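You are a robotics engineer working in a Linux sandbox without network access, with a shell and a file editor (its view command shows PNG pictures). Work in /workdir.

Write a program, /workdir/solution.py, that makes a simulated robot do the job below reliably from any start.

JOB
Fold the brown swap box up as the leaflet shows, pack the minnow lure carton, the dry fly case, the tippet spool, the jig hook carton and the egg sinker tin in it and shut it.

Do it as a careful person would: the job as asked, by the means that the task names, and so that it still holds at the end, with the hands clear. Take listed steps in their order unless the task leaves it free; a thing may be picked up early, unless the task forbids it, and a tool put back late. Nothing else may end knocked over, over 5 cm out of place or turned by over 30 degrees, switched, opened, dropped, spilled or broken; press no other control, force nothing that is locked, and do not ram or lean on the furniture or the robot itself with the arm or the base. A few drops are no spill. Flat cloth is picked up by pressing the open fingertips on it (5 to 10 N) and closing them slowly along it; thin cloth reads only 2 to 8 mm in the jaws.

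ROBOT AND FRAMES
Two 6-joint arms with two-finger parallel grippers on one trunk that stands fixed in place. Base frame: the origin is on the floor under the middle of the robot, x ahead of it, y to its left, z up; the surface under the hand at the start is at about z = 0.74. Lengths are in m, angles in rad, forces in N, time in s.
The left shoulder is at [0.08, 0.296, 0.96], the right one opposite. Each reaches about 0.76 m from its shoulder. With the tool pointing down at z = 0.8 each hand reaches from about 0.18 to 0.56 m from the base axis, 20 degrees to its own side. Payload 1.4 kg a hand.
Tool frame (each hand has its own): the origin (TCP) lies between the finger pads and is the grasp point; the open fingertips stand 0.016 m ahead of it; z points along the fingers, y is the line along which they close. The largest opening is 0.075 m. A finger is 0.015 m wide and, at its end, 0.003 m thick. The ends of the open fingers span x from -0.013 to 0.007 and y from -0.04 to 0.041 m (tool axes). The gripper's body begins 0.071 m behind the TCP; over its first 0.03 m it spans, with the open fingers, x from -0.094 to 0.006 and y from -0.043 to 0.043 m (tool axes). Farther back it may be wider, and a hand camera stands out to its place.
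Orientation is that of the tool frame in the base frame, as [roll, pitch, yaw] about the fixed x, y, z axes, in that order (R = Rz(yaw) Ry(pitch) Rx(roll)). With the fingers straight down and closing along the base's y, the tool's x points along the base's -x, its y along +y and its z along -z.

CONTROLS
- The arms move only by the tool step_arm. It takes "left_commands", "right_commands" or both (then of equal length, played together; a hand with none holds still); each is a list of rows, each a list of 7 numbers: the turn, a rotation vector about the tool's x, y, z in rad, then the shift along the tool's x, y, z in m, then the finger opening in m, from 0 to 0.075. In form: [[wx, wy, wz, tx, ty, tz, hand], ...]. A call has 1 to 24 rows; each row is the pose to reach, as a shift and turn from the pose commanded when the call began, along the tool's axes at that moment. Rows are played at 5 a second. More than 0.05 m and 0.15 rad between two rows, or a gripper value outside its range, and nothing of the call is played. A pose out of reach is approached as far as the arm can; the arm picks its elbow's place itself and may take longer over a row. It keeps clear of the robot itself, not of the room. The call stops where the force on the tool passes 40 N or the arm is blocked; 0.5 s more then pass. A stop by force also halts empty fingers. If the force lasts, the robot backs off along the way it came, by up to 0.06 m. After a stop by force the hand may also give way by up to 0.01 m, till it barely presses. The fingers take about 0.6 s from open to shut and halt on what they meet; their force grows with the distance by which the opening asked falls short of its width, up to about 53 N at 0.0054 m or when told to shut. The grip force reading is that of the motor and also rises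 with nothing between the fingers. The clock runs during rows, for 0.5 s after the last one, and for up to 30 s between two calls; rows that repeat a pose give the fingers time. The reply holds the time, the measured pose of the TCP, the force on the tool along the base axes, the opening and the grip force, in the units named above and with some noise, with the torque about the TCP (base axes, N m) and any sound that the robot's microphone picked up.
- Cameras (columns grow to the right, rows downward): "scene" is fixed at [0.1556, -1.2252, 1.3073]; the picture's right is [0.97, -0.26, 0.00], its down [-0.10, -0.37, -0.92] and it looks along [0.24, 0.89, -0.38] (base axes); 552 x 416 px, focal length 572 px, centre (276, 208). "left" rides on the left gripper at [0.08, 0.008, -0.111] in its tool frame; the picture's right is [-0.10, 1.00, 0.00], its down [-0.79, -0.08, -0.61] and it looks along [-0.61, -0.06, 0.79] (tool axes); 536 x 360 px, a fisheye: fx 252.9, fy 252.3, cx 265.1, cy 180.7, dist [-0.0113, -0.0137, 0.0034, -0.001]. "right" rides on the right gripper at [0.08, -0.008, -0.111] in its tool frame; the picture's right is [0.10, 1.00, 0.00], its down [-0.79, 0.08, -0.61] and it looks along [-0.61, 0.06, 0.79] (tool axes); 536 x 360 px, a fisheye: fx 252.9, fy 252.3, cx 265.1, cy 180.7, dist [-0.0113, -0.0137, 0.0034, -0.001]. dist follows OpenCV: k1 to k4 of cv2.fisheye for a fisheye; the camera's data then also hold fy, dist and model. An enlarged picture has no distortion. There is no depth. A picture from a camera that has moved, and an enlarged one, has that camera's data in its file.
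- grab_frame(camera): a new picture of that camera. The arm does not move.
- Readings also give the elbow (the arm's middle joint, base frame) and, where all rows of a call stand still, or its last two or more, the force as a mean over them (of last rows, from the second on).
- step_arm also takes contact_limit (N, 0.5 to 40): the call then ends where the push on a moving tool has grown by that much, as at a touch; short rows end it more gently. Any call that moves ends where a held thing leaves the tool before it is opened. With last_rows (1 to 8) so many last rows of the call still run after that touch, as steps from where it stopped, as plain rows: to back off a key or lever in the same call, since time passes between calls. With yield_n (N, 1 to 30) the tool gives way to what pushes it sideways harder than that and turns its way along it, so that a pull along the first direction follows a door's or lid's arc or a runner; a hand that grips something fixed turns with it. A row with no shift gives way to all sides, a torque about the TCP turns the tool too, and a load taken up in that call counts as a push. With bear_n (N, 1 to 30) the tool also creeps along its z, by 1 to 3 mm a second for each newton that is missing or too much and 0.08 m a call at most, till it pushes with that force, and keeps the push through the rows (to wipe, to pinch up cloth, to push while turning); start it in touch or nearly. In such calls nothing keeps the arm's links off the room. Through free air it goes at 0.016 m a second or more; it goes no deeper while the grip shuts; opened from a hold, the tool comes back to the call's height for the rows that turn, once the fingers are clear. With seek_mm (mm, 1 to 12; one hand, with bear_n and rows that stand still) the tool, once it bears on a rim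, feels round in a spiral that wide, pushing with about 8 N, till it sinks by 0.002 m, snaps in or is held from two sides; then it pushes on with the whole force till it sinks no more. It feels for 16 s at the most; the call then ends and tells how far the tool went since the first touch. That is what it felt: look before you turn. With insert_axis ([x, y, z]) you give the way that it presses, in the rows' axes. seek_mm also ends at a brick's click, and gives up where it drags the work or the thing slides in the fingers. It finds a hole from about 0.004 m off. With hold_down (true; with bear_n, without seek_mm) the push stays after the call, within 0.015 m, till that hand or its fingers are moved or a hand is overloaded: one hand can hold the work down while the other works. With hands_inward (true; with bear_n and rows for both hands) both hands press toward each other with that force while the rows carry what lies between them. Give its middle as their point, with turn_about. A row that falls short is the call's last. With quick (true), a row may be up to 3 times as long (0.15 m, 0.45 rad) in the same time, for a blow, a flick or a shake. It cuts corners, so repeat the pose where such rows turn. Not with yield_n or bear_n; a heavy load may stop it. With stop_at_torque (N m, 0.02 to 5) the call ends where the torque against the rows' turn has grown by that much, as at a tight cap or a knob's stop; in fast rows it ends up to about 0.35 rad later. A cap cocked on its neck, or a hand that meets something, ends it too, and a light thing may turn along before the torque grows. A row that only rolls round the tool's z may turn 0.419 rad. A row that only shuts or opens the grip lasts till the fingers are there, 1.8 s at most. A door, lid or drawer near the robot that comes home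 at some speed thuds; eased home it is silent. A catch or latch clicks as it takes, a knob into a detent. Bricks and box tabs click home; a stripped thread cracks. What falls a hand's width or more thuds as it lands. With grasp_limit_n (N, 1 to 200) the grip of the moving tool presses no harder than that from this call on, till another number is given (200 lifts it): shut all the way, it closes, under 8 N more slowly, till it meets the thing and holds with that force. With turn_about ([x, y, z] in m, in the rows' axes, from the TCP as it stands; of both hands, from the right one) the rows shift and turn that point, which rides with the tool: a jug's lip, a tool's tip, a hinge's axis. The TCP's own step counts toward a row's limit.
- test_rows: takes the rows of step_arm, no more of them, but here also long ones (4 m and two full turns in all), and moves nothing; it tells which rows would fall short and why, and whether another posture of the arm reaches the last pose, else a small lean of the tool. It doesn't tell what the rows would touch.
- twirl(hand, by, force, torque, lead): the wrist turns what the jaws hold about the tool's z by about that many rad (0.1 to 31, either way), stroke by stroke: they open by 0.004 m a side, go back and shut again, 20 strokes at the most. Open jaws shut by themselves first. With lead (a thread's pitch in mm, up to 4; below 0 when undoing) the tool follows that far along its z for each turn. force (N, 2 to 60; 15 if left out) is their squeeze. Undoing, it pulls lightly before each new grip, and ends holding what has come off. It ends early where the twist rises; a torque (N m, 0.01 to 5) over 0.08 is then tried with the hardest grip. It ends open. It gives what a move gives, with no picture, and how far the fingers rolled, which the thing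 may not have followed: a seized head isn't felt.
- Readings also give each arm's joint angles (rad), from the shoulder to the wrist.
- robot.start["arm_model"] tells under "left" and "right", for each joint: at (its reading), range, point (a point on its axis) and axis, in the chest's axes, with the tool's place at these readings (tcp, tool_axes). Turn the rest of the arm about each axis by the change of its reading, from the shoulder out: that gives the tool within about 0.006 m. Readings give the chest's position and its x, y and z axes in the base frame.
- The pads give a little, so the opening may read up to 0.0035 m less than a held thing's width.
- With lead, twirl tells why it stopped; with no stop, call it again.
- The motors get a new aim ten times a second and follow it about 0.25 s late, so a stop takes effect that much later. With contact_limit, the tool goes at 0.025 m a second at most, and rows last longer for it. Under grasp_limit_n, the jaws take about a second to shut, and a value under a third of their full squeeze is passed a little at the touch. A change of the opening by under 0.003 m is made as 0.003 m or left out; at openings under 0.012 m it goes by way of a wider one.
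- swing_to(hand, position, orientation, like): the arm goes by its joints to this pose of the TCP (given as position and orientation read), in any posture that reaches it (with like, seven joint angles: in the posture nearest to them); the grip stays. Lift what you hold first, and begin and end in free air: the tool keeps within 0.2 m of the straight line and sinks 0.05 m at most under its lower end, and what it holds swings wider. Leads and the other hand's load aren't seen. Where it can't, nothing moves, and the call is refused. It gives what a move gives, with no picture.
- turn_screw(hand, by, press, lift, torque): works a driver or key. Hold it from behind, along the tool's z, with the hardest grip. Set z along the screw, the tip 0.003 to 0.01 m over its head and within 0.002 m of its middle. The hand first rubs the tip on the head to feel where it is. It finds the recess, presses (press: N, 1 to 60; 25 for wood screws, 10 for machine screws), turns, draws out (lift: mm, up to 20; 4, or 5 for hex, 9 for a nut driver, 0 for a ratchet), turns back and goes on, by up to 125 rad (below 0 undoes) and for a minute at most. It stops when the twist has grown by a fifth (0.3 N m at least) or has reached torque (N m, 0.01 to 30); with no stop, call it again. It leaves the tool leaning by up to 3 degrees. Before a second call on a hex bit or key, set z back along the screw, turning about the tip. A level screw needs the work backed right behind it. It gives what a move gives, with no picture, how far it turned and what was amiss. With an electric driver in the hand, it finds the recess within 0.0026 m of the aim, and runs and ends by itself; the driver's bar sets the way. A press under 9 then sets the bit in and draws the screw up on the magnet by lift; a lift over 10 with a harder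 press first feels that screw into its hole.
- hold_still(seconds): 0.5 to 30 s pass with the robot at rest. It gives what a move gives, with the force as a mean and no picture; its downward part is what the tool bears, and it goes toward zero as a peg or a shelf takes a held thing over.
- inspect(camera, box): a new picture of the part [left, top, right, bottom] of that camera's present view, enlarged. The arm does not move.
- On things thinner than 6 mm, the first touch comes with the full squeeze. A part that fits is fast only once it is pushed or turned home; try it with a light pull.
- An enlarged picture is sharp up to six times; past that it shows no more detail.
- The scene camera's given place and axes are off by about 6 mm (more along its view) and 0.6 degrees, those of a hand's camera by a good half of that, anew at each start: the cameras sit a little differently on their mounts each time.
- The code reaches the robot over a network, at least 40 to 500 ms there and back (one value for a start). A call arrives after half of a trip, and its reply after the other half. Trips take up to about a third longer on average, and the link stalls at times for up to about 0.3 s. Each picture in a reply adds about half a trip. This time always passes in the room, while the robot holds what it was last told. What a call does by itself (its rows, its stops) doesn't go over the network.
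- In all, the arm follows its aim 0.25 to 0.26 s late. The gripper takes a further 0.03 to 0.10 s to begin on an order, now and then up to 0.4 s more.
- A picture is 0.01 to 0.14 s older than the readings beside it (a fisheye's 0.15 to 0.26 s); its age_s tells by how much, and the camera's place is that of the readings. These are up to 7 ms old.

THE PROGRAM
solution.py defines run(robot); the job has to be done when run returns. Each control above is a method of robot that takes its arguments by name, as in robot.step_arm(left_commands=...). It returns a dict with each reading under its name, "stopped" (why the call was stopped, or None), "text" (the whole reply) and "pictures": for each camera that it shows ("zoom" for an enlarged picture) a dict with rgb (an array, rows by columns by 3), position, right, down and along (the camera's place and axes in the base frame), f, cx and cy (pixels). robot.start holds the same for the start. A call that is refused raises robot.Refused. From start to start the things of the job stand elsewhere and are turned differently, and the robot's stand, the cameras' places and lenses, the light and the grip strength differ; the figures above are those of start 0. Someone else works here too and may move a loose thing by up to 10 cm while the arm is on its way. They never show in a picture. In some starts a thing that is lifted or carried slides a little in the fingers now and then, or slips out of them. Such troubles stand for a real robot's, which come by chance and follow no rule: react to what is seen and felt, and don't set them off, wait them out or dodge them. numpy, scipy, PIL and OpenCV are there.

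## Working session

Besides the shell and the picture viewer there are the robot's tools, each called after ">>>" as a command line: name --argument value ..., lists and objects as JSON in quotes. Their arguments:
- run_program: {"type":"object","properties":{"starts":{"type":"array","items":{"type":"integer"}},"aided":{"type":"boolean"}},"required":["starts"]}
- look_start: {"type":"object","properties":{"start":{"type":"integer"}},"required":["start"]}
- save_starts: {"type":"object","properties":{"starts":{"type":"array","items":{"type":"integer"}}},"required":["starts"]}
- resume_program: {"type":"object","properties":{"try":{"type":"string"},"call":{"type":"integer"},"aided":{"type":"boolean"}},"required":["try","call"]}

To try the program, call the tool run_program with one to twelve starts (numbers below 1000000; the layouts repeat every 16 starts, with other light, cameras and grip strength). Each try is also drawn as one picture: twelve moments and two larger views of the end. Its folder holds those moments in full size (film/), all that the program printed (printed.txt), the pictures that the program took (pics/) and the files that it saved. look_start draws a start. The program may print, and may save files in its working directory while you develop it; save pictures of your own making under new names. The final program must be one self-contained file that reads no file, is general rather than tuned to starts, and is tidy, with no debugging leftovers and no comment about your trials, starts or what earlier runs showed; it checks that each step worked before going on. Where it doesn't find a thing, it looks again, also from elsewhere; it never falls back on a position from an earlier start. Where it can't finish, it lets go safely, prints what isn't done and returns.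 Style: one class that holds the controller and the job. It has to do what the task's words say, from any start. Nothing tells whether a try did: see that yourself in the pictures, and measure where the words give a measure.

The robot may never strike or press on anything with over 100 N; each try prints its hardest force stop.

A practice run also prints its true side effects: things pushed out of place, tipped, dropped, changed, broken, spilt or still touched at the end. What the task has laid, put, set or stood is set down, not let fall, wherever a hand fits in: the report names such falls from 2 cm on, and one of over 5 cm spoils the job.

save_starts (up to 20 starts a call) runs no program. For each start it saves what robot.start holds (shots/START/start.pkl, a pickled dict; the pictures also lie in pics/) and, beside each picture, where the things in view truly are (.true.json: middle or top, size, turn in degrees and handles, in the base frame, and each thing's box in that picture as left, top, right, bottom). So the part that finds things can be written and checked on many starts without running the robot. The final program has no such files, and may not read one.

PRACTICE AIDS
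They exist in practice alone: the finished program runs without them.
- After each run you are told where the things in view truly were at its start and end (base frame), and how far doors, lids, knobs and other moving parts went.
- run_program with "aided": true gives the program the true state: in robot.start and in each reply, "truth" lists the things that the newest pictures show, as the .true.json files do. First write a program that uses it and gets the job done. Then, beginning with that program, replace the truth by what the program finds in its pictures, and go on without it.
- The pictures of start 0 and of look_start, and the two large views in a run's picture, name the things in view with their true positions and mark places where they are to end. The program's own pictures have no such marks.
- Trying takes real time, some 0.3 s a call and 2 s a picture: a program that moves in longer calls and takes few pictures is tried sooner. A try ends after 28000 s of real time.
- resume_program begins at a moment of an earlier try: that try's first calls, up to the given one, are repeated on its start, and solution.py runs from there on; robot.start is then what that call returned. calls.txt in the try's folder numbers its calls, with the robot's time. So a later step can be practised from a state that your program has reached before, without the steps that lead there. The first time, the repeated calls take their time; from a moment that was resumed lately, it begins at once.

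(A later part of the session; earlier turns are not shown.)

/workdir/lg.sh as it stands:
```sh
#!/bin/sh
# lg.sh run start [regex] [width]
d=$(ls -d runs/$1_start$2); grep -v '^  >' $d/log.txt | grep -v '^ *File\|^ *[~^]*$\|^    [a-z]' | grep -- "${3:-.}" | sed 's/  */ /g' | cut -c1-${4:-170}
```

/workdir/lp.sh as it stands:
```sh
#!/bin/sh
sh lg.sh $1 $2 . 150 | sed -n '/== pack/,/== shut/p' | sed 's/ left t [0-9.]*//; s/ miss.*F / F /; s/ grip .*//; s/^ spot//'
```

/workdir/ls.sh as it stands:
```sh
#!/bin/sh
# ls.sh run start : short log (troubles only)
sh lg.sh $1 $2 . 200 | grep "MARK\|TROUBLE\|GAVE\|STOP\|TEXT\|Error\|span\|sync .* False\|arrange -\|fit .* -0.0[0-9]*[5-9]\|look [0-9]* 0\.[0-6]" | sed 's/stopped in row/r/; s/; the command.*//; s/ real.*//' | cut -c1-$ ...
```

```bash
cd /workdir && wc -l src/*
```

```text
   397 src/a_geo.py
   803 src/b_core.py
   452 src/c_fold.py
   285 src/d_lid.py
   249 src/e_pack.py
    41 src/f_job.py
  2227 total
```

```bash
cd /workdir && sh lp.sh 064 94 | head -150; echo ------; sh ls.sh 064 73
```

```text
===== pack
 remark arrange -0.012 [ 0.36 -0.214 -20. ]
 remark arrange -0.007 [ 0.36 -0.214 -20. ]
 look 0610 0.87 lead 34 d 4 -0 0 at 364 -214 -20 back 42/? lid 16/22
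 612 l minnow 0.80 [7. 1.] -2 [121. 281.]
 612 l dry fl 0.84 [11. 1.] 0 [ 34. 305.]
 612 l tippet 0.97 [ 7. -1.] 0 [-23. 194.]
 612 l jig ho 0.78 [5. 1.] 0 [ 44. 212.]
 612 l egg si 0.37 [ 3. -5.] 0 [-134. 230.]
 615 l minnow 0.76 [5. 2.] 1 [121. 277.]
 615 l dry fl 0.89 [7. 3.] 0 [ 32. 303.]
 615 l egg si 0.40 [10. 2.] 0 [-128. 237.]
 618 l egg si 0.94 [7. 2.] 0 [-129. 237.]
 621 l minnow 0.70 [5. 3.] -4 [121. 278.]
 remark fit left -0.001
 624 l minnow 10.58 [17. 5.] 13 [131. 284.]
# 624 grasp tip [120.4 278.9 39.2] F [-6.3 2.9 0.8] gap 0.0575
 628 l minnow 0.71 [12. 0.] -1 [126. 278.]
 remark fit left -0.004
 631 l dry fl 0.82 [10. 3.] 0 [ 29. 303.]
 remark fit left -0.004
 634 l dry fl 10.63 [12. 5.] 8 [ 31. 305.]
# 639 astride tip [ 31.8 304.5 10. ] F [ 2.6 -1. -2.9] gap 0.0715
# 640 grasp tip [ 29.7 303.4 12.5] F [ 4.3 -1.2 0. ] gap 0.0438
 look 0643 0.97 234/242 d 1 -4 2 at 365 -213 -19 
 remark fit left -0.004
# 650 laid tip [12.4 17.5 13.8] F [-1.4 1.5 5.4] gap 0.0438
 654 l dry fl 0.84 [11. 6.] -0 [ 9. 21.]
 658 l tippet 1.06 [9. 1.] 0 [-22. 196.]
 661 l tippet 10.99 [ 6. -1.] 0 [-24. 193.]
# 669 astride tip [-25. 193.5 13.2] F [ 4.1 -5.6 -1.4] gap 0.0748
# 670 grasp tip [-26.2 193.9 13.2] F [-3. 2.3 2.2] gap 0.049
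 look 0673 0.97 233/241 d 1 -1 0 at 366 -215 -19 
# 680 laid tip [-53.6 -37.6 8.9] F [0.5 1.4 3.7] gap 0.049
 684 l tippet 0.93 [9. 1.] 0 [-52. -37.]
 687 l jig ho 0.81 [8. 2.] 2 [ 46. 215.]
 693 l jig ho 10.74 [10. 3.] 1 [ 47. 217.]
# 706 astride tip [ 44.6 216.4 11.6] F [ 0.9 -0.6 1.1] gap 0.066
# 707 grasp tip [ 45.3 216. 8.3] F [-0.6 -0.2 1.3] gap 0.0373
 look 0709 0.96 233/242 d 1 0 1 at 366 -216 -19 
# 716 laid tip [-55.6 21. 5.9] F [ 2.1 -1.5 4.6] gap 0.0373
 720 l jig ho 0.64 [8. 2.] 1 [-55. 23.]
 723 l egg si 0.94 [10. 5.] 0 [-129. 246.]
 726 l egg si 10.75 [16. 11.] 0 [-154. 265.]
# 726 grasp tip [-131. 246.3 35.7] F [-0.6 -0.6 2.3] gap 0.0703
 730 l egg si 0.96 [14. 8.] 0 [-154. 261.]
 733 l minnow 0.60 [6. 5.] -2 [121. 280.]
 736 l minnow 10.56 [7. 5.] -2 [122. 281.]
# 745 astride tip [119.6 281.2 19.6] F [ 2.3 -0.9 1.7] gap 0.0579
# 746 grasp tip [125.4 275.8 19.3] F [-1.1 0.4 1.8] gap 0.0327
# 747 STOP stopped in row 7 (left hand): the held thing left the tool; the commanded pose is now the 
 remark sync left True
 remark sync right True
 753 l minnow 0.67 [9. 5.] 0 [116. 281.]
 756 l egg si 1.01 [12. 8.] 0 [-153. 259.]
 761 l egg si 10.84 [13. 13.] 0 [-154. 264.]
# 769 astride tip [-153.4 264.5 13. ] F [-1.9 0.6 -0.6] gap 0.0703
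# 770 grasp tip [-152.1 263.4 13.9] F [ 0.3 0. -1.9] gap 0.0334
 776 l egg si 0.11 [ 74. -313.] 0 [ 9. -32.]
 779 l egg si 0.11 [ 52. -333.] 0 [ -4. -57.]
 782 l egg si 0.33 [ 25. -241.] 0 [-60. 21.]
 783 s egg si -0.83 [ 2. -35.] 0 [-150. 207.]
 786 l egg si 1.00 [13. 3.] 0 [-152. 246.]
 789 l minnow 0.68 [13. 4.] -0 [122. 282.]
 795 l minnow 10.55 [11. 6.] -3 [120. 283.]
# 806 astride tip [120.4 283.5 14.9] F [ 3.3 -1.3 -1.5] gap 0.058
# 807 grasp tip [120.4 283.1 12.5] F [-8.2 2.4 2.3] gap 0.0299
 look 0810 0.95 230/242 d -1 -2 -0 at 365 -216 -19 
# 816 laid tip [63.8 -1.6 11.6] F [-0.2 0.8 2.6] gap 0.0296
 820 l minnow 0.82 [ 8. -0.] 1 [65. -4.]
 823 l egg si 1.04 [14. 9.] 0 [-151. 255.]
 828 l egg si 10.85 [16. 12.] 0 [-150. 258.]
# 839 astride tip [-150.6 258.4 14.1] F [ 3.4 -0.3 -1.9] gap 0.0696
# 840 grasp tip [-154.2 259.5 9.2] F [-0.1 -0.2 0.8] gap 0.0327
 846 l egg si 0.11 [ 72. -310.] 0 [ 4. -34.]
 849 l egg si 0.11 [ 57. -326.] 0 [ -5. -55.]
 852 l egg si 0.34 [ 33. -234.] 0 [-59. 23.]
 853 s egg si 0.87 [ 2. -34.] 0 [-154. 200.]
 856 l egg si 0.99 [13. 3.] 0 [-155. 240.]
 859 l egg si 1.04 [14. 9.] 0 [-155. 247.]
 864 l egg si 10.85 [16. 12.] 0 [-154. 251.]
# 870 astride tip [-154.4 250.2 5.9] F [-1.6 -0.4 -0.6] gap 0.0698
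# 871 grasp tip [-154. 250. 6.1] F [ 2.5 -0.5 0.1] gap 0.0359
# 872 STOP stopped in row 4 (left hand): the held thing left the tool; the commanded pose is now the 
 remark sync left True
 remark sync right True
 878 l egg si 1.02 [14. 8.] 0 [-158. 245.]
 881 l egg si 1.02 [13. 8.] 0 [-157. 245.]
 885 l egg si 10.84 [17. 12.] 0 [-153. 251.]
# 890 astride tip [-154.2 250.8 7. ] F [-1.9 0.9 -0.5] gap 0.0702
# 891 grasp tip [-154.6 249.7 5.8] F [-3.7 2.4 1.7] gap 0.0335
 897 l egg si 0.12 [ 76. -301.] 0 [ 4. -35.]
 900 l egg si 0.26 [ 43. -228.] 0 [-52. 23.]
 903 l egg si 0.31 [ 34. -224.] 0 [-61. 23.]
 904 s egg si 0.88 [ 2. -34.] 0 [-154. 191.]
 907 l egg si 0.98 [13. 4.] 0 [-156. 231.]
 910 l egg si 1.04 [13. 9.] 0 [-156. 237.]
 913 l egg si 10.85 [17. 12.] 0 [-153. 241.]
# 924 astride tip [-153.5 240.6 5.9] F [-0.1 0.6 -2.2] gap 0.0695
# 925 grasp tip [-153. 241.1 7.3] F [-2.9 1. -0.8] gap 0.0324
 931 l egg si 0.11 [ 75. -290.] 0 [ 3. -34.]
 934 l egg si 0.11 [ 63. -307.] 0 [ -4. -54.]
 937 l egg si 0.33 [ 36. -217.] 0 [-60. 21.]
 938 s egg si 0.87 [ 2. -35.] 0 [-151. 182.]
 941 l egg si 0.95 [14. 5.] 0 [-153. 222.]
 944 l egg si 1.02 [14. 9.] 0 [-154. 228.]
 947 l egg si 10.85 [15. 13.] 0 [-154. 231.]
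# 953 astride tip [-154. 232. 6.7] F [0.3 0.3 2.5] gap 0.07
# 954 grasp tip [-155.8 231.6 3.5] F [-2.4 2. 2.2] gap 0.033
 960 l egg si 0.11 [ 87. -283.] 0 [ 9. -31.]
 963 l egg si 0.10 [ 96. -295.] 0 [ 22. -39.]
 966 l egg si 0.33 [ 41. -209.] 0 [-60. 24.]
 967 s egg si 0.88 [ 1. -34.] 0 [-154. 176.]
 970 l egg si 0.95 [13. 4.] 0 [-155. 215.]
 remark TROUBLE the egg sinker tin does not go in
 look 0976 0.77 lead 38 d 1 2 -0 at 364 -215 -20 back 40/38 lid 18/22 flap 56/65
 look 0981 0.89 248/257 376/447 d 2 -2 -0 at 367 -217 -20 flap 55/65
 remark arrange -0.012 [ 0.36 -0.214 -20. ]
 remark arrange -0.007 [ 0.36 -0.214 -20. ]
 look 0997 0.85 lead 19 d 7 -0 0 at 367 -215 -20 back 39/? lid 20/22 flap 54/65
 999 l minnow -0.69 [13. 1.] -10 [68. -1.]
 999 l dry fl -0.69 [10. -3.] -2 [11. 13.]
 999 l tippet 0.96 [9. 1.] 0 [-54. -38.]
 999 l jig ho 0.77 [7. 3.] 2 [-58. 22.]
 999 l egg si 0.10 [ -3. -12.] 0 [-169. 190.]
 1002 l minnow 0.74 [ 5. -15.] -0 [ 67. -18.]
 1002 l dry fl 0.73 [8. 5.] -1 [ 6. 20.]
 1002 l egg si 0.10 [ -3. -12.] 0 [-167. 192.]
 1005 l egg si 1.07 [8. 3.] 0 [-161. 210.]
 1008 l egg si 1.01 [12. 9.] 0 [-158. 219.]
 1012 l egg si 10.84 [14. 13.] 0 [-158. 224.]
# 1019 astride tip [-157.7 223.3 6.6] F [ 3.8 -2. -2.8] gap 0.07
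# 1020 grasp tip [-156.8 226.2 5.7] F [ 1.2 -1.8 -0.6] gap 0.0332
 1026 l egg si 0.11 [ 84. -279.] 0 [ 3. -34.]
 1029 l egg si 0.11 [ 71. -295.] 0 [ -4. -54.]
 1032 l egg si 0.32 [ 45. -204.] 0 [-60. 23.]
 1033 s egg si 0.89 [ 2. -33.] 0 [-156. 169.]
 1036 l egg si 0.96 [13. 4.] 0 [-158. 208.]
 1039 l egg si 1.03 [14. 8.] 0 [-159. 213.]
 1042 l egg si 10.87 [17. 11.] 0 [-157. 216.]
# 1047 astride tip [-156.2 216.4 6.6] F [ 0.9 0.7 -1.8] gap 0.07
# 1048 grasp tip [-158.4 214.4 4.2] F [-1.1 0.8 0.6] gap 0.0366
 look 1051 0.97 197/203 d 2 1 0 at 366 -215 -19 flap 54/65
# 1058 laid tip [ 10.7 -43.8 13. ] F [-0.4 1.2 3.9] gap 0.0353
 1062 l egg si 0.91 [10. 1.] 0 [ 14. -58.]
 1064 l minnow 0.70 [ 8. -7.] 1 [69. -9.]
 1064 l dry fl 0.78 [9. 2.] -1 [ 9. 19.]
 1064 l tippet 0.97 [9. 1.] 0 [-51. -35.]
 1064 l jig ho 0.82 [9. 1.] -2 [-53. 23.]
 1064 l egg si 0.90 [9. 1.] 0 [ 14. -59.]
------
find 1 | fold_sides 259 | fold_ears 416 | 
 remark TROUBLE the left hand has no room to work
# 489 STOP r 2 (left hand): the held thing left the tool
# 496 TEXT ['heard: click, click']
fold_front 514 | fold_back 567 | fold_wings 630 | 
 remark arrange -0.008 [ 0.385 -0.177 -10. ]
 remark arrange -0.004 [ 0.41 -0.202 0. ]
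 look 0785 0.67 314/342 121/312 d 0 0 -0 at 407 -204 -1 
 look 0790 0.67 311/342 121/312 d 0 0 -0 at 407 -204 -1 
pack 820 | 
 look 0842 0.69 63/65 292/462 d 1 1 0 at 405 -214 -19 flap 56/65
shut 889 | 
```

```bash
cd /workdir && cat src/e_pack.py && ls runs/064_start94 | head -50 && ls runs/064_start94 | grep -E "o_08[2-9]"
```

```text
    # ------------------------------------------------------------------ finding the goods

    def beside_box(self, view):
        """Which pixels of a picture neither the fingers nor the box's walls and lid take up."""
        hidden, (eye, axes, _) = view.hidden.copy(), self.camera(view)
        for panel, R, t in list(zip(PANELS.values(), *self.placed_panels()))[1:]:
            outline = np.linspace(panel.outline, np.roll(panel.outline, -1, 0), 8, axis=1).reshape(-1, 2) @ R.T[:2] + t
            outline[:, 2] = np.maximum(outline[:, 2], TABLE + 0.015)
            cv2.fillPoly(hidden, [project(view.pic, (outline - eye) @ axes).astype(np.int32)], 1)
        return hidden == 0

    def foot(self, places):
        """The middle of a thing's underside at some places (x, y, yaw), in the box or on the board."""
        points = places * (1, 1, 0) + TABLE * UP
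        return points + np.where((np.abs(self.local(points)[..., :2]) < (0.105, 0.085)).all(-1, keepdims=True), CARD, BOARD) * UP

    def resemblance(self, view, image, thing, places, band):
        """How well a thing would explain a picture at each of some places, by its outline, its colour and its label;
        and how much of its top would be in sight."""
        def seen(points):
            return sample(image, project(view.pic, (points - eye) @ axes))

        def mean(values, *samples):
            shown = np.min(samples, 0)[..., 3]
            return (values * shown).sum(1) / (0.3 + 0.7 * shown).sum(1)

        eye, axes, _ = self.camera(view)
        turns = Rotation.from_euler("z", places[:, 2:], degrees=True).as_matrix().transpose(0, 2, 1)
        middle = self.foot(places)[:, None]
        rim, normals = thing.rim @ turns, thing.normals @ turns
        far = (((eye - middle - rim) * normals).sum(2) < 0)[..., None]
        top = far | thing.pale_side
        edge, across = middle + rim + top * thing.height * UP, band * (normals + (far - 0.5) * UP)
        inner, outer, beyond = seen(edge - across), seen(edge + across), seen(edge + 0.008 * normals)
        weights = np.where(far, (1, 0.8, 0, 0), np.where(top, (1, 0, 0, 0), (1, 0.5, 0, 0)))
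        outline = mean((inner * weights).max(2) - (outer * weights).max(2), inner, outer)
        colour = np.minimum(mean(inner[..., 0], inner) / 0.3, 1) - 2 * mean(beyond[..., 0] * (far == top)[..., 0], beyond)
        on, *beside = np.split(seen(middle + thing.label @ turns), 3, axis=1)
        border = np.minimum(*beside)
        label = mean(np.clip(2 * (border[..., 2] - np.abs(on[..., 2])) / (np.abs(border[..., 2]) + 0.15), -1, 1), on, border)
        white = np.minimum(mean(on[..., 1], on) / 0.2, 1)
        if not thing.labelled:
            label = white = np.clip(3 * mean(on[..., 0], on) - 1.7, 0, 1)
        score = 0.5 * outline + 0.2 * colour + (0.15 * label + 0.15 * white) * np.clip(2 * colour, 0, 1)
        return score * (0.6 + 0.4 * white), border[..., 3].mean(1)

    def spot(self, view, thing, hint):
        """How well a picture shows a thing, how much of it, and at which place (x, y, yaw); one where it is expected
        counts for more."""
        def best(place, shift, turn, band):
            shifts, turns = np.linspace(-shift, shift, 13), [0] if thing.round else np.linspace(-turn, turn, 13)
            places = place + np.stack(np.meshgrid(shifts, shifts, turns), -1).reshape(-1, 3)
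            scores, shares = self.resemblance(view, image, thing, places, band)
            return scores.max(), shares[scores.argmax()], places[scores.argmax()]

        def refined(place, bonus=0.0):
            score, share, place = best(best(place, 0.012, 15, 0.0025)[2], 0.004, 6, 0.0018)
            return score + bonus, share, place

        x0, y0, _ = self.home
        xs, ys = np.arange(x0 - 0.21, x0 + 0.27, 0.004), np.arange(y0 - 0.2, y0 + 0.56, 0.004)
        image = np.dstack([likeness(view.rgb, thing), self.beside_box(view)])
        top, seen = self.top_view(view, xs, ys, TABLE + 0.018)
        colour = likeness(top, thing)[..., 0] * seen
        blobs = cv2.GaussianBlur(colour, (0, 0), 4) - 1.5 * cv2.GaussianBlur(colour, (0, 0), 12)
        peaks = sorted(map(tuple, np.argwhere(blobs == ndimage.maximum_filter(blobs, 9))), key=lambda cell: -blobs[cell])
        rough = [best(vec(xs[i], ys[j], 0), 0.015 + thing.length / 3, 90, 0.004)[2] for i, j in peaks[:3] if blobs[i, j] > 0.008]
        return max([refined(hint, 0.1), *map(refined, rough)], key=lambda one: one[0])

    def locate(self, *names):
        """Find goods afresh with the left hand's camera: from where it is, from above where they were or seem to be,
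        then from other places. What was laid in the box and shows nowhere else is still there. Tells whether all were found."""
        def search(view):
            self.loosen(0.002, 1)
            agree, count = self.fit_box(view, 0.6)
            if count > 300 and agree < 0.42 * count:
                self.look("left")
            for name in list(hints):
                score, share, place, thing = *self.spot(view, GOODS[name], hints[name]), GOODS[name]
                for shape in upset(thing) if score < 0.55 else ():
                    other = self.spot(view, shape, hints[name])
                    if other[0] > max(0.85, score):
                        score, share, place, thing = *other, shape
                self.spotted(view, name, score * np.sign(share + score - 1.42 if score > 0.55 else 1), place, thing)
                close = view.camera == "left" and np.linalg.norm(place[:2] - self.tool("left")[0][:2]) < 0.17
                if close and score > max(0.55, 1.42 - share) and (agree > 0.6 * count or name not in self.laid or self.fits(thing, place)):
                    self.goods[name], self.shapes[name] = place, thing
                    del hints[name]
                elif score > 0.4:
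                    hints[name] = place

        def as_laid(names):
            return {name: vec(*self.world(self.laid[name])[:2], math.degrees(self.x[5])) for name in names if name in self.laid}

        hints = {name: self.goods.pop(name, vec(self.home[0], self.home[1] + 0.31, 0)) for name in names}
        hints.update(as_laid(names))
        search(self.shoot("left"))
        for turn, offset in ((-60, None), (0, None), (-60, (-0.1, 0.32)), (60, None), (0, (0.08, 0.3)), (-90, (0, 0.08)),
                             (90, (0, 0.42)), (-100, None), (0, (0.15, 0.15)), (0, (-0.12, 0.15)), (100, None)):
            if hints and self.oversee("left", vec(*(self.home[:2] + offset if offset else next(iter(hints.values()))[:2]), TABLE), 0.11, turn):
                search(self.shoot("left"))
                if hints and turn == 0:
                    search(self.zoom(self.home + (0, 0.25, 0), 0.3))
        self.goods.update(as_laid(hints))
        return all(name in self.goods for name in names)

    # ------------------------------------------------------------------ packing

    def fits(self, thing, place):
        """Tells whether a thing at a place lies in the box, clear of where the lid, the wings and the flap come down."""
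        x, y, _ = self.local(thing.rim @ rz(place[2]).T + self.foot(place)).T
        return np.abs(x).max() < 0.09 and -0.086 < y.min() and y.max() < 0.065 and thing.height < HEADROOM

    def packed(self, name):
        return name in self.goods and self.fits(self.shapes[name], self.goods[name])

    def clearance(self, name, points):
        """How far some points keep from the box's walls and from the other goods."""
        x, y, z = np.moveaxis(self.local(points), -1, 0)
        gaps = [np.maximum(np.abs(np.maximum(np.abs(x) - 0.104, np.abs(y) - 0.078)) - 0.005, z - 0.047)]
        gaps += [np.maximum(outside(self.shapes[other], place, points), z - BOARD - self.shapes[other].height)
                 for other, place in self.goods.items() if other != name]
        return np.min(gaps, axis=(0, -1))

    def free_slot(self, name):
        """A thing's place in the box, or the nearest at which it and the fingers have room."""
        thing, shifts = self.shapes[name], np.arange(-0.12, 0.121, 0.003)
        spots = (thing.slot + np.stack(np.meshgrid(shifts, shifts), -1).reshape(-1, 2)) @ np.eye(2, 3)
        spots = spots[(np.abs(spots[:, 0]) + thing.width / 2 < 0.086) & (np.abs(spots[:, 1] + 0.006) + thing.length / 2 < 0.066)]
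        shape = np.r_[thing.rim, thing.rim[::4] / 2, jaws(thing.width + 0.008) @ lean(-90, 25, -90).T]
        room = np.minimum(self.clearance(name, self.world(spots[:, None] + shape + CARD * UP)), 0.003)
        return spots[np.argmax(20 * room - np.linalg.norm(spots[:, :2] - thing.slot, axis=1))]

    def slot_paths(self, *spots):
        """Ways to come down on places in the box with a thing between the fingers."""
        for tilt, sway in ((20, 0), (28, 0), (34, 0), (34, 10), (34, 18)):
            R = self.facing(ry(-sway) @ lean(-90, tilt, -90))
            yield [pose(self.world((*spot[:2], z)), R, 0) for spot in spots for z in (CARRY, 0.032, 0.002)]

    def pick_paths(self, name):
        """Ways to take a thing across its width and carry it over the box, those with room for the fingers first."""
        thing, (x, y, yaw), options = self.shapes[name], self.goods[name], []
        over = self.first_fit("left", self.slot_paths(thing.slot))[0]
        tilt, ahead = math.degrees(math.asin(-over.R[2, 0])), math.degrees(self.x[5]) - 90
        sways = [0] if thing.round else vec(0, 0.5, -0.5, 1, -1) * min(22, math.degrees((thing.height - 0.011) / thing.width))
        for heading in range(-180, 180, 10) if thing.round else (yaw - 90, yaw + 90):
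            for slant, sway in itertools.product((tilt, tilt + 10, tilt - 10, 5, -5, -15, -20), sways):
                R = rz(heading + 90) @ ry(-sway) @ lean(-90, slant, -90)
                room, gap = max((min(self.clearance(name, (x, y, TABLE + BOARD) + jaws(gap) @ R.T), 0.003) + gap / 20, gap)
                                for gap in (min(OPEN, thing.width + 0.028), thing.width + 0.014))
                cost = abs(slant - tilt) + 3 * abs(sway) + 5 * (1 - cos(heading - ahead)) - 8000 * room
                options.append((cost, len(options), R, gap))
        for _, _, R, gap in sorted(options):
            down = [pose(vec(x, y, TABLE + z), R, gap) for z in (0.08, max(0.036, thing.height + 0.012), 0.004)]
            yield [*down, pose(vec(x, y, TABLE + CARRY), R, 0), pose((down[0].p + over.p) / 2, R @ rot(unrot(R.T @ over.R) / 2)), over]

    def push_aside(self, name, R):
        """Slide a crowded thing toward free room under the fingertips; tip one that stands too tall with a rising push."""
        def room(shift):
            rim = thing.rim @ rz(place[2]).T + self.foot(place) + shift
            return min(self.clearance(name, rim), 0.025) - 0.05 * np.linalg.norm(top + shift - self.home - (0, 0.31, 0))

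        thing, place = self.shapes[name], self.goods[name]
        gap, depth, force = (thing.width - 0.016, 0, 5) if thing.height < HEADROOM else (thing.width + 0.02, 0.028, 0)
        top = self.foot(place) + thing.height * UP
        shift = max((side * (0.03 + 0.75 * depth) * unit(R[:, 1] * (1, 1, 0)) for side in (1, -1)), key=room)
        self.reach("left", pose(top + 0.008 * UP, R, gap), step=0.012, within=0.002)
        self.move("left", *[pose(top + way - share * depth * UP, force=-force * UP) for way, share in ((0, 1), (0, 1), (shift, 0.2), (shift, 0.2))],
                  pose(), step=0.004)
        self.probe("left", "aside")
        self.move("left", pose(vec(*(top + shift)[:2], TABLE + 0.08)), pose(gap=OPEN), step=0.01)
        place[:2] += shift[:2]

    def take(self, name, above, touch, wary):
        """Look once more from just above a thing, come down around it and shut gently. Tells whether the fingers hold it."""
        thing, place = self.shapes[name], self.goods[name]
        self.reach("left", above, step=0.012, within=0.003)
        score, _, seen = self.spot(self.shoot("left"), thing, place)
        self.spotted(None, name, score + 10, seen, thing)
        shift = (seen - place) * (1, 1, 0)
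        sure = score > 0.5 and np.linalg.norm(shift) < 0.012
        if wary and not sure:
            return False
        self.reach("left", pose(above.p + sure * shift), within=0.0015)
        self.move("left", pose(touch.p + sure * shift), step=0.006)
        self.reach("left", pose(vec(*self.aimed("left")[0][:2], self.tool("left")[0][2] + 0.002)), within=0.0015)
        self.probe("left", "astride")
        if min(self.finger("left", side)[2] for side in (1, -1)) > TABLE + 0.019:
            return False
        shut = pose(self.aimed("left")[0] - (touch.gap - thing.width) / 2 * abs(touch.R[2, 1]) * UP, gap=0)
        return self.move("left", *[shut] * 10, grasp_limit_n=GENTLE) and self.arms["left"].gap > 0.015

    def transfer(self, name, wary):
        """Take a thing, carry it low, and set it down in the box; it counts as laid if it stayed between the fingers.
        While wary, do so only if the thing is plain to see and the fingers have ample room."""
        def look_again(hand):
            if not self.locate(name):
                raise Failed("the %s is not in sight" % name)

        arm = self.arms["left"]
        if name not in self.goods:
            look_again("left")
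        hover, above, touch, lifted, _, over = self.approach("left", lambda: self.pick_paths(name), look_again)
        if np.linalg.norm(self.tool("left")[0] - hover.p) > 0.02:
            self.swing("left", hover)
        thing, foot = self.shapes[name], self.foot(self.goods[name])
        crowded = foot[2] > TABLE + CARD + 0.001 and self.clearance(name, foot + jaws(thing.width + 0.02) @ touch.R.T) < 0.002
        self.laid.pop(name, None)
        if thing.height > HEADROOM or wary and crowded:
            self.push_aside(name, touch.R)
            return
        held = self.take(name, above, touch, wary)
        self.probe("left", "grasp")
        if held and self.move("left", lifted, over, step=0.015) and arm.gap > 0.015:
            self.look()
            slot = self.free_slot(name)
            over, above, down = self.first_fit("left", self.slot_paths(slot))
            if self.reach("left", over, above, step=0.012, within=0.0015) and self.move("left", down, down, step=0.005) and arm.gap > 0.015:
                self.laid[name] = slot
            self.probe("left", "laid")
        self.goods[name][:2] = self.tool("left")[0][:2]
        self.set_down()

    def set_down(self):
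        """Lower what the left hand holds, unless it is down, let it go and rise."""
        arm, (x, y, z) = self.arms["left"], self.aimed("left")[0]
        if arm.grip == 0 and arm.gap > 0.015 and z > TABLE + 0.01:
            self.move("left", pose(vec(x, y, TABLE + 0.008)), step=0.006)
        self.move("left", *[pose(gap=min(OPEN, arm.gap + 0.01))] * 3)
        self.move("left", pose(vec(x, y, TABLE + 0.08)), step=0.01, grasp_limit_n=200)

    def pack(self):
        def slots():
            return self.slot_paths(*(thing.slot for thing in GOODS.values()))

        self.stand_tray(dict(left=lambda: (a + b for a in slots() for b in self.flap_paths()), right=self.lid_paths), dict(left=slots))
        self.locate(*GOODS)
        tries = dict.fromkeys(GOODS, 0)
        while max(tries.values()) < 7:
            waiting = [name for name in GOODS if not self.packed(name) or name not in self.laid and tries[name] < 4]
            if waiting:
                name = min(waiting, key=tries.get)
                tries[name] += 1
                self.transfer(name, tries[name] < 3)
                self.locate(name)
            elif self.locate(*GOODS) and all(map(self.packed, GOODS)):
                return
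        raise Failed("the %s does not go in" % name)
calls.txt
ck_find.pkl
ck_fold_back.pkl
ck_fold_ears.pkl
ck_fold_front.pkl
ck_fold_sides.pkl
ck_fold_wings.pkl
ck_pack.pkl
ck_shut.pkl
film
film.png
g_0104.pkl
g_0107.pkl
g_0110.pkl
g_0111.pkl
g_0114.pkl
g_0612.pkl
g_0615.pkl
g_0618.pkl
g_0621.pkl
g_0624.pkl
g_0628.pkl
g_0631.pkl
g_0634.pkl
g_0654.pkl
g_0658.pkl
g_0661.pkl
g_0684.pkl
g_0687.pkl
g_0693.pkl
g_0720.pkl
g_0723.pkl
g_0726.pkl
g_0730.pkl
g_0733.pkl
g_0736.pkl
g_0753.pkl
g_0756.pkl
g_0761.pkl
g_0776.pkl
g_0779.pkl
g_0782.pkl
g_0783.pkl
g_0786.pkl
g_0789.pkl
g_0795.pkl
g_0820.pkl
g_0823.pkl
g_0828.pkl
g_0846.pkl
```

```bash
cd /workdir && ls runs/064_start94/pics | sed -n 1,400p | tr '\n' ' ' | tail -c 1800; echo; sed -n 826,846p runs/064_start94/calls.txt | cut -c1-260; python3 rc.py 064 94 826 846 left | cut -c1-220
```

```text
json 433_right.png 441_zoom.json 441_zoom.png 443_left.json 443_left.png 451_zoom.json 451_zoom.png 453_left.json 453_left.png 459_zoom.json 459_zoom.png 461_left.json 461_left.png 504_zoom.json 504_zoom.png 506_left.json 506_left.png 514_zoom.json 514_zoom.png 516_left.json 516_left.png 526_zoom.json 526_zoom.png 529_left.json 529_left.png 539_zoom.json 539_zoom.png 541_right.json 541_right.png 551_zoom.json 551_zoom.png 553_right.json 553_right.png 559_zoom.json 559_zoom.png 561_left.json 561_left.png 564_zoom.json 564_zoom.png 566_left.json 566_left.png 579_zoom.json 579_zoom.png 581_left.json 581_left.png 583_right.json 583_right.png 587_zoom.json 587_zoom.png 589_left.json 589_left.png 597_zoom.json 597_zoom.png 599_right.json 599_right.png 607_zoom.json 607_zoom.png 609_right.json 609_right.png 610_zoom.json 610_zoom.png 612_right.json 612_right.png 616_zoom.json 616_zoom.png 618_right.json 618_right.png 626_zoom.json 626_zoom.png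 628_right.json 628_right.png 629_zoom.json 629_zoom.png 631_right.json 631_right.png 633_zoom.json 633_zoom.png 635_right.json 635_right.png 639_zoom.json 639_zoom.png 641_right.json 641_right.png 648_zoom.json 648_zoom.png 651_right.json 651_right.png 652_zoom.json 652_zoom.png 654_right.json 654_right.png 663_zoom.json 663_zoom.png 665_left.json 665_left.png 667_left.json 667_left.png 670_left.json 670_left.png 673_left.json 673_left.png 676_left.json 676_left.png 679_left.json 679_left.png 683_left.json 683_left.png 686_left.json 686_left.png 689_left.json 689_left.png 699_zoom.json 699_zoom.png 710_left.json 710_left.png 714_left.json 714_left.png 717_left.json 717_left.png 729_zoom.json 729_zoom.png 741_left.json 741_left.png 744_left.json 744_left.png 750_left.json 750_left.png 766_zoom.json 766_zoom.png 777_left.json 777_left.png 
826 1452.7 s step_arm
827 1453.5 s step_arm
828 1453.6 s grab_frame
829 1454.6 s step_arm
830 1455.4 s step_arm
831 1456.3 s step_arm
832 1457.1 s step_arm
833 1459.0 s step_arm
834 1459.8 s step_arm
835 1460.6 s step_arm
836 1461.5 s step_arm
837 1462.3 s step_arm
838 1463.2 s step_arm
839 1464.0 s step_arm
840 1466.7 s step_arm
841 1472.1 s step_arm
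842 1473.7 s step_arm
843 1475.1 s step_arm
844 1476.0 s step_arm
845 1476.8 s step_arm
846 1477.0 s grab_frame
826 tip [305.   71.4  38. ] cmd- [ 6. -4.  6.] z [-0.18 -0.5  -0.85] yz 0.4 dq [  2. -14.  -6. -11.   3.   6.] F [ 4.9 -2.3 -3.6] ff [0. 0. 0.] gap 0.0696
827 tip [305.   71.4  38. ] cmd- [ 6. -4.  6.] z [-0.18 -0.5  -0.85] yz 0.4 dq [  2. -14.  -6. -11.   3.   6.] F [ 1.9  0.2 -3.1] ff [0. 0. 0.] gap 0.0696
829 tip [303.8  76.3  35. ] cmd- [-6.  5. -6.] z [-0.19 -0.5  -0.85] yz -0.4 dq [-6. 15. 10.  5. -3. -5.] F [ 0.3 -1.2  2. ] ff [0. 0. 0.] gap 0.0696
830 tip [305.   76.8  34.7] cmd- [2. 1. 3.] z [-0.18 -0.5  -0.85] yz -0.1 dq [ -3. -17.   7.  -6.   7.   7.] F [ 2.6 -2.  -1.7] ff [0. 0. 0.] gap 0.0696
831 tip [304.8  77.8  36. ] cmd- [ 4. -3.  6.] z [-0.18 -0.5  -0.85] yz -0.3 dq [  4. -14.  -9.   0.   6.   7.] F [ 0.1 -0.2 -2.7] ff [0. 0. 0.] gap 0.0696
832 tip [305.6  74.7  36.5] cmd- [ 1. -2. -2.] z [-0.18 -0.5  -0.85] yz 0.0 dq [  3.  13.  -6. -10.  -3.   4.] F [-2.5  1.1  1.2] ff [0. 0. 0.] gap 0.0696
833 tip [303.8  77.4   9.2] cmd- [ -2.   2. -12.] z [-0.19 -0.5  -0.85] yz -0.5 dq [ -4.  34.  13. -41.  -4.  -5.] F [-1.5  1.7 10.2] ff [0. 0. 0.] gap 0.0694
834 tip [303.9  75.5  10.8] cmd- [ 9. -6.  8.] z [-0.18 -0.5  -0.85] yz -0.3 dq [  3. -18. -10. -14.   4.   1.] F [ 1.9 -1.3 -4.6] ff [0. 0. 0.] gap 0.0696
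835 tip [306.   74.   11.6] cmd- [ 9. -5.  7.] z [-0.18 -0.5  -0.85] yz 0.2 dq [ -5. -18.  -6. -16.  -5.  -7.] F [-0.3 -0.6 -2.2] ff [0. 0. 0.] gap 0.0696
836 tip [307.5  74.2  12.2] cmd- [ 3. -1.  4.] z [-0.17 -0.5  -0.85] yz 0.6 dq [ -6. -14.   7.  -8.  -6. -10.] F [ 4.  -2.7 -1.6] ff [0. 0. 0.] gap 0.0696
837 tip [305.7  76.7   9.8] cmd- [-5.  3. -4.] z [-0.18 -0.5  -0.85] yz 0.1 dq [-4. 10.  6.  9. -6. -4.] F [-1.  -0.8  3. ] ff [0. 0. 0.] gap 0.0696
838 tip [304.4  77.   10.3] cmd- [ 4. -5.  7.] z [-0.19 -0.5  -0.85] yz -0.4 dq [  2. -17.  -5.  -2.  -6.   7.] F [ 0.8 -0.9 -3.7] ff [0. 0. 0.] gap 0.0696
839 tip [305.4  75.6  12.3] cmd- [-0. -2.  3.] z [-0.18 -0.5  -0.85] yz 0.2 dq [  2. -13.   7.  -7.  -6.   9.] F [ 3.4 -0.3 -1.9] ff [0. 0. 0.] gap 0.0696
840 tip [302.5  77.8   7.5] cmd- [-1.  1. -3.] z [-0.19 -0.5  -0.85] yz -0.5 dq [-5. 10.  3. -7. -5.  5.] F [-0.1 -0.2  0.8] ff [0. 0. 0.] gap 0.0327
841 tip [ 345.1 -203.4   74.7] cmd- [-0.  0. -6.] z [ 0.01 -0.59 -0.8 ] yz 14.7 dq [  3.  20. -20.  15.   9.   7.] F [-5.3  9.  -0.3] ff [0. 0. 0.] gap 0.0
842 tip [ 356.  -261.5   74.4] cmd- [-2.  1. -7.] z [ 0.05 -0.61 -0.79] yz 17.6 dq [ 4. 11. -1.  1.  8.  6.] F [-7.8 13.4  0.2] ff [0. 0. 0.] gap 0.0
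843 tip [ 356.5 -259.3   68.8] cmd- [ 7. -2. 15.] z [ 0.05 -0.61 -0.79] yz 17.5 dq [ -5. -22.  -4.  -0.   8.  -6.] F [-2.3  1.7 -1.3] ff [0. 0. 0.] gap 0.01
844 tip [ 356.4 -261.    78.1] cmd- [ 0. -4. 15.] z [ 0.06 -0.61 -0.79] yz 17.7 dq [  4. -23.  -4.   2.   5.  -7.] F [ 0.6 -0.5 -2.4] ff [0. 0. 0.] gap 0.01
845 tip [ 356.3 -261.1   78.2] cmd- [ 1. -4. 15.] z [ 0.06 -0.61 -0.79] yz 17.8 dq [  4. -23.  -4.   2.   6.  -5.] F [ 0.9  0.2 -2.1] ff [0. 0. 0.] gap 0.01
```

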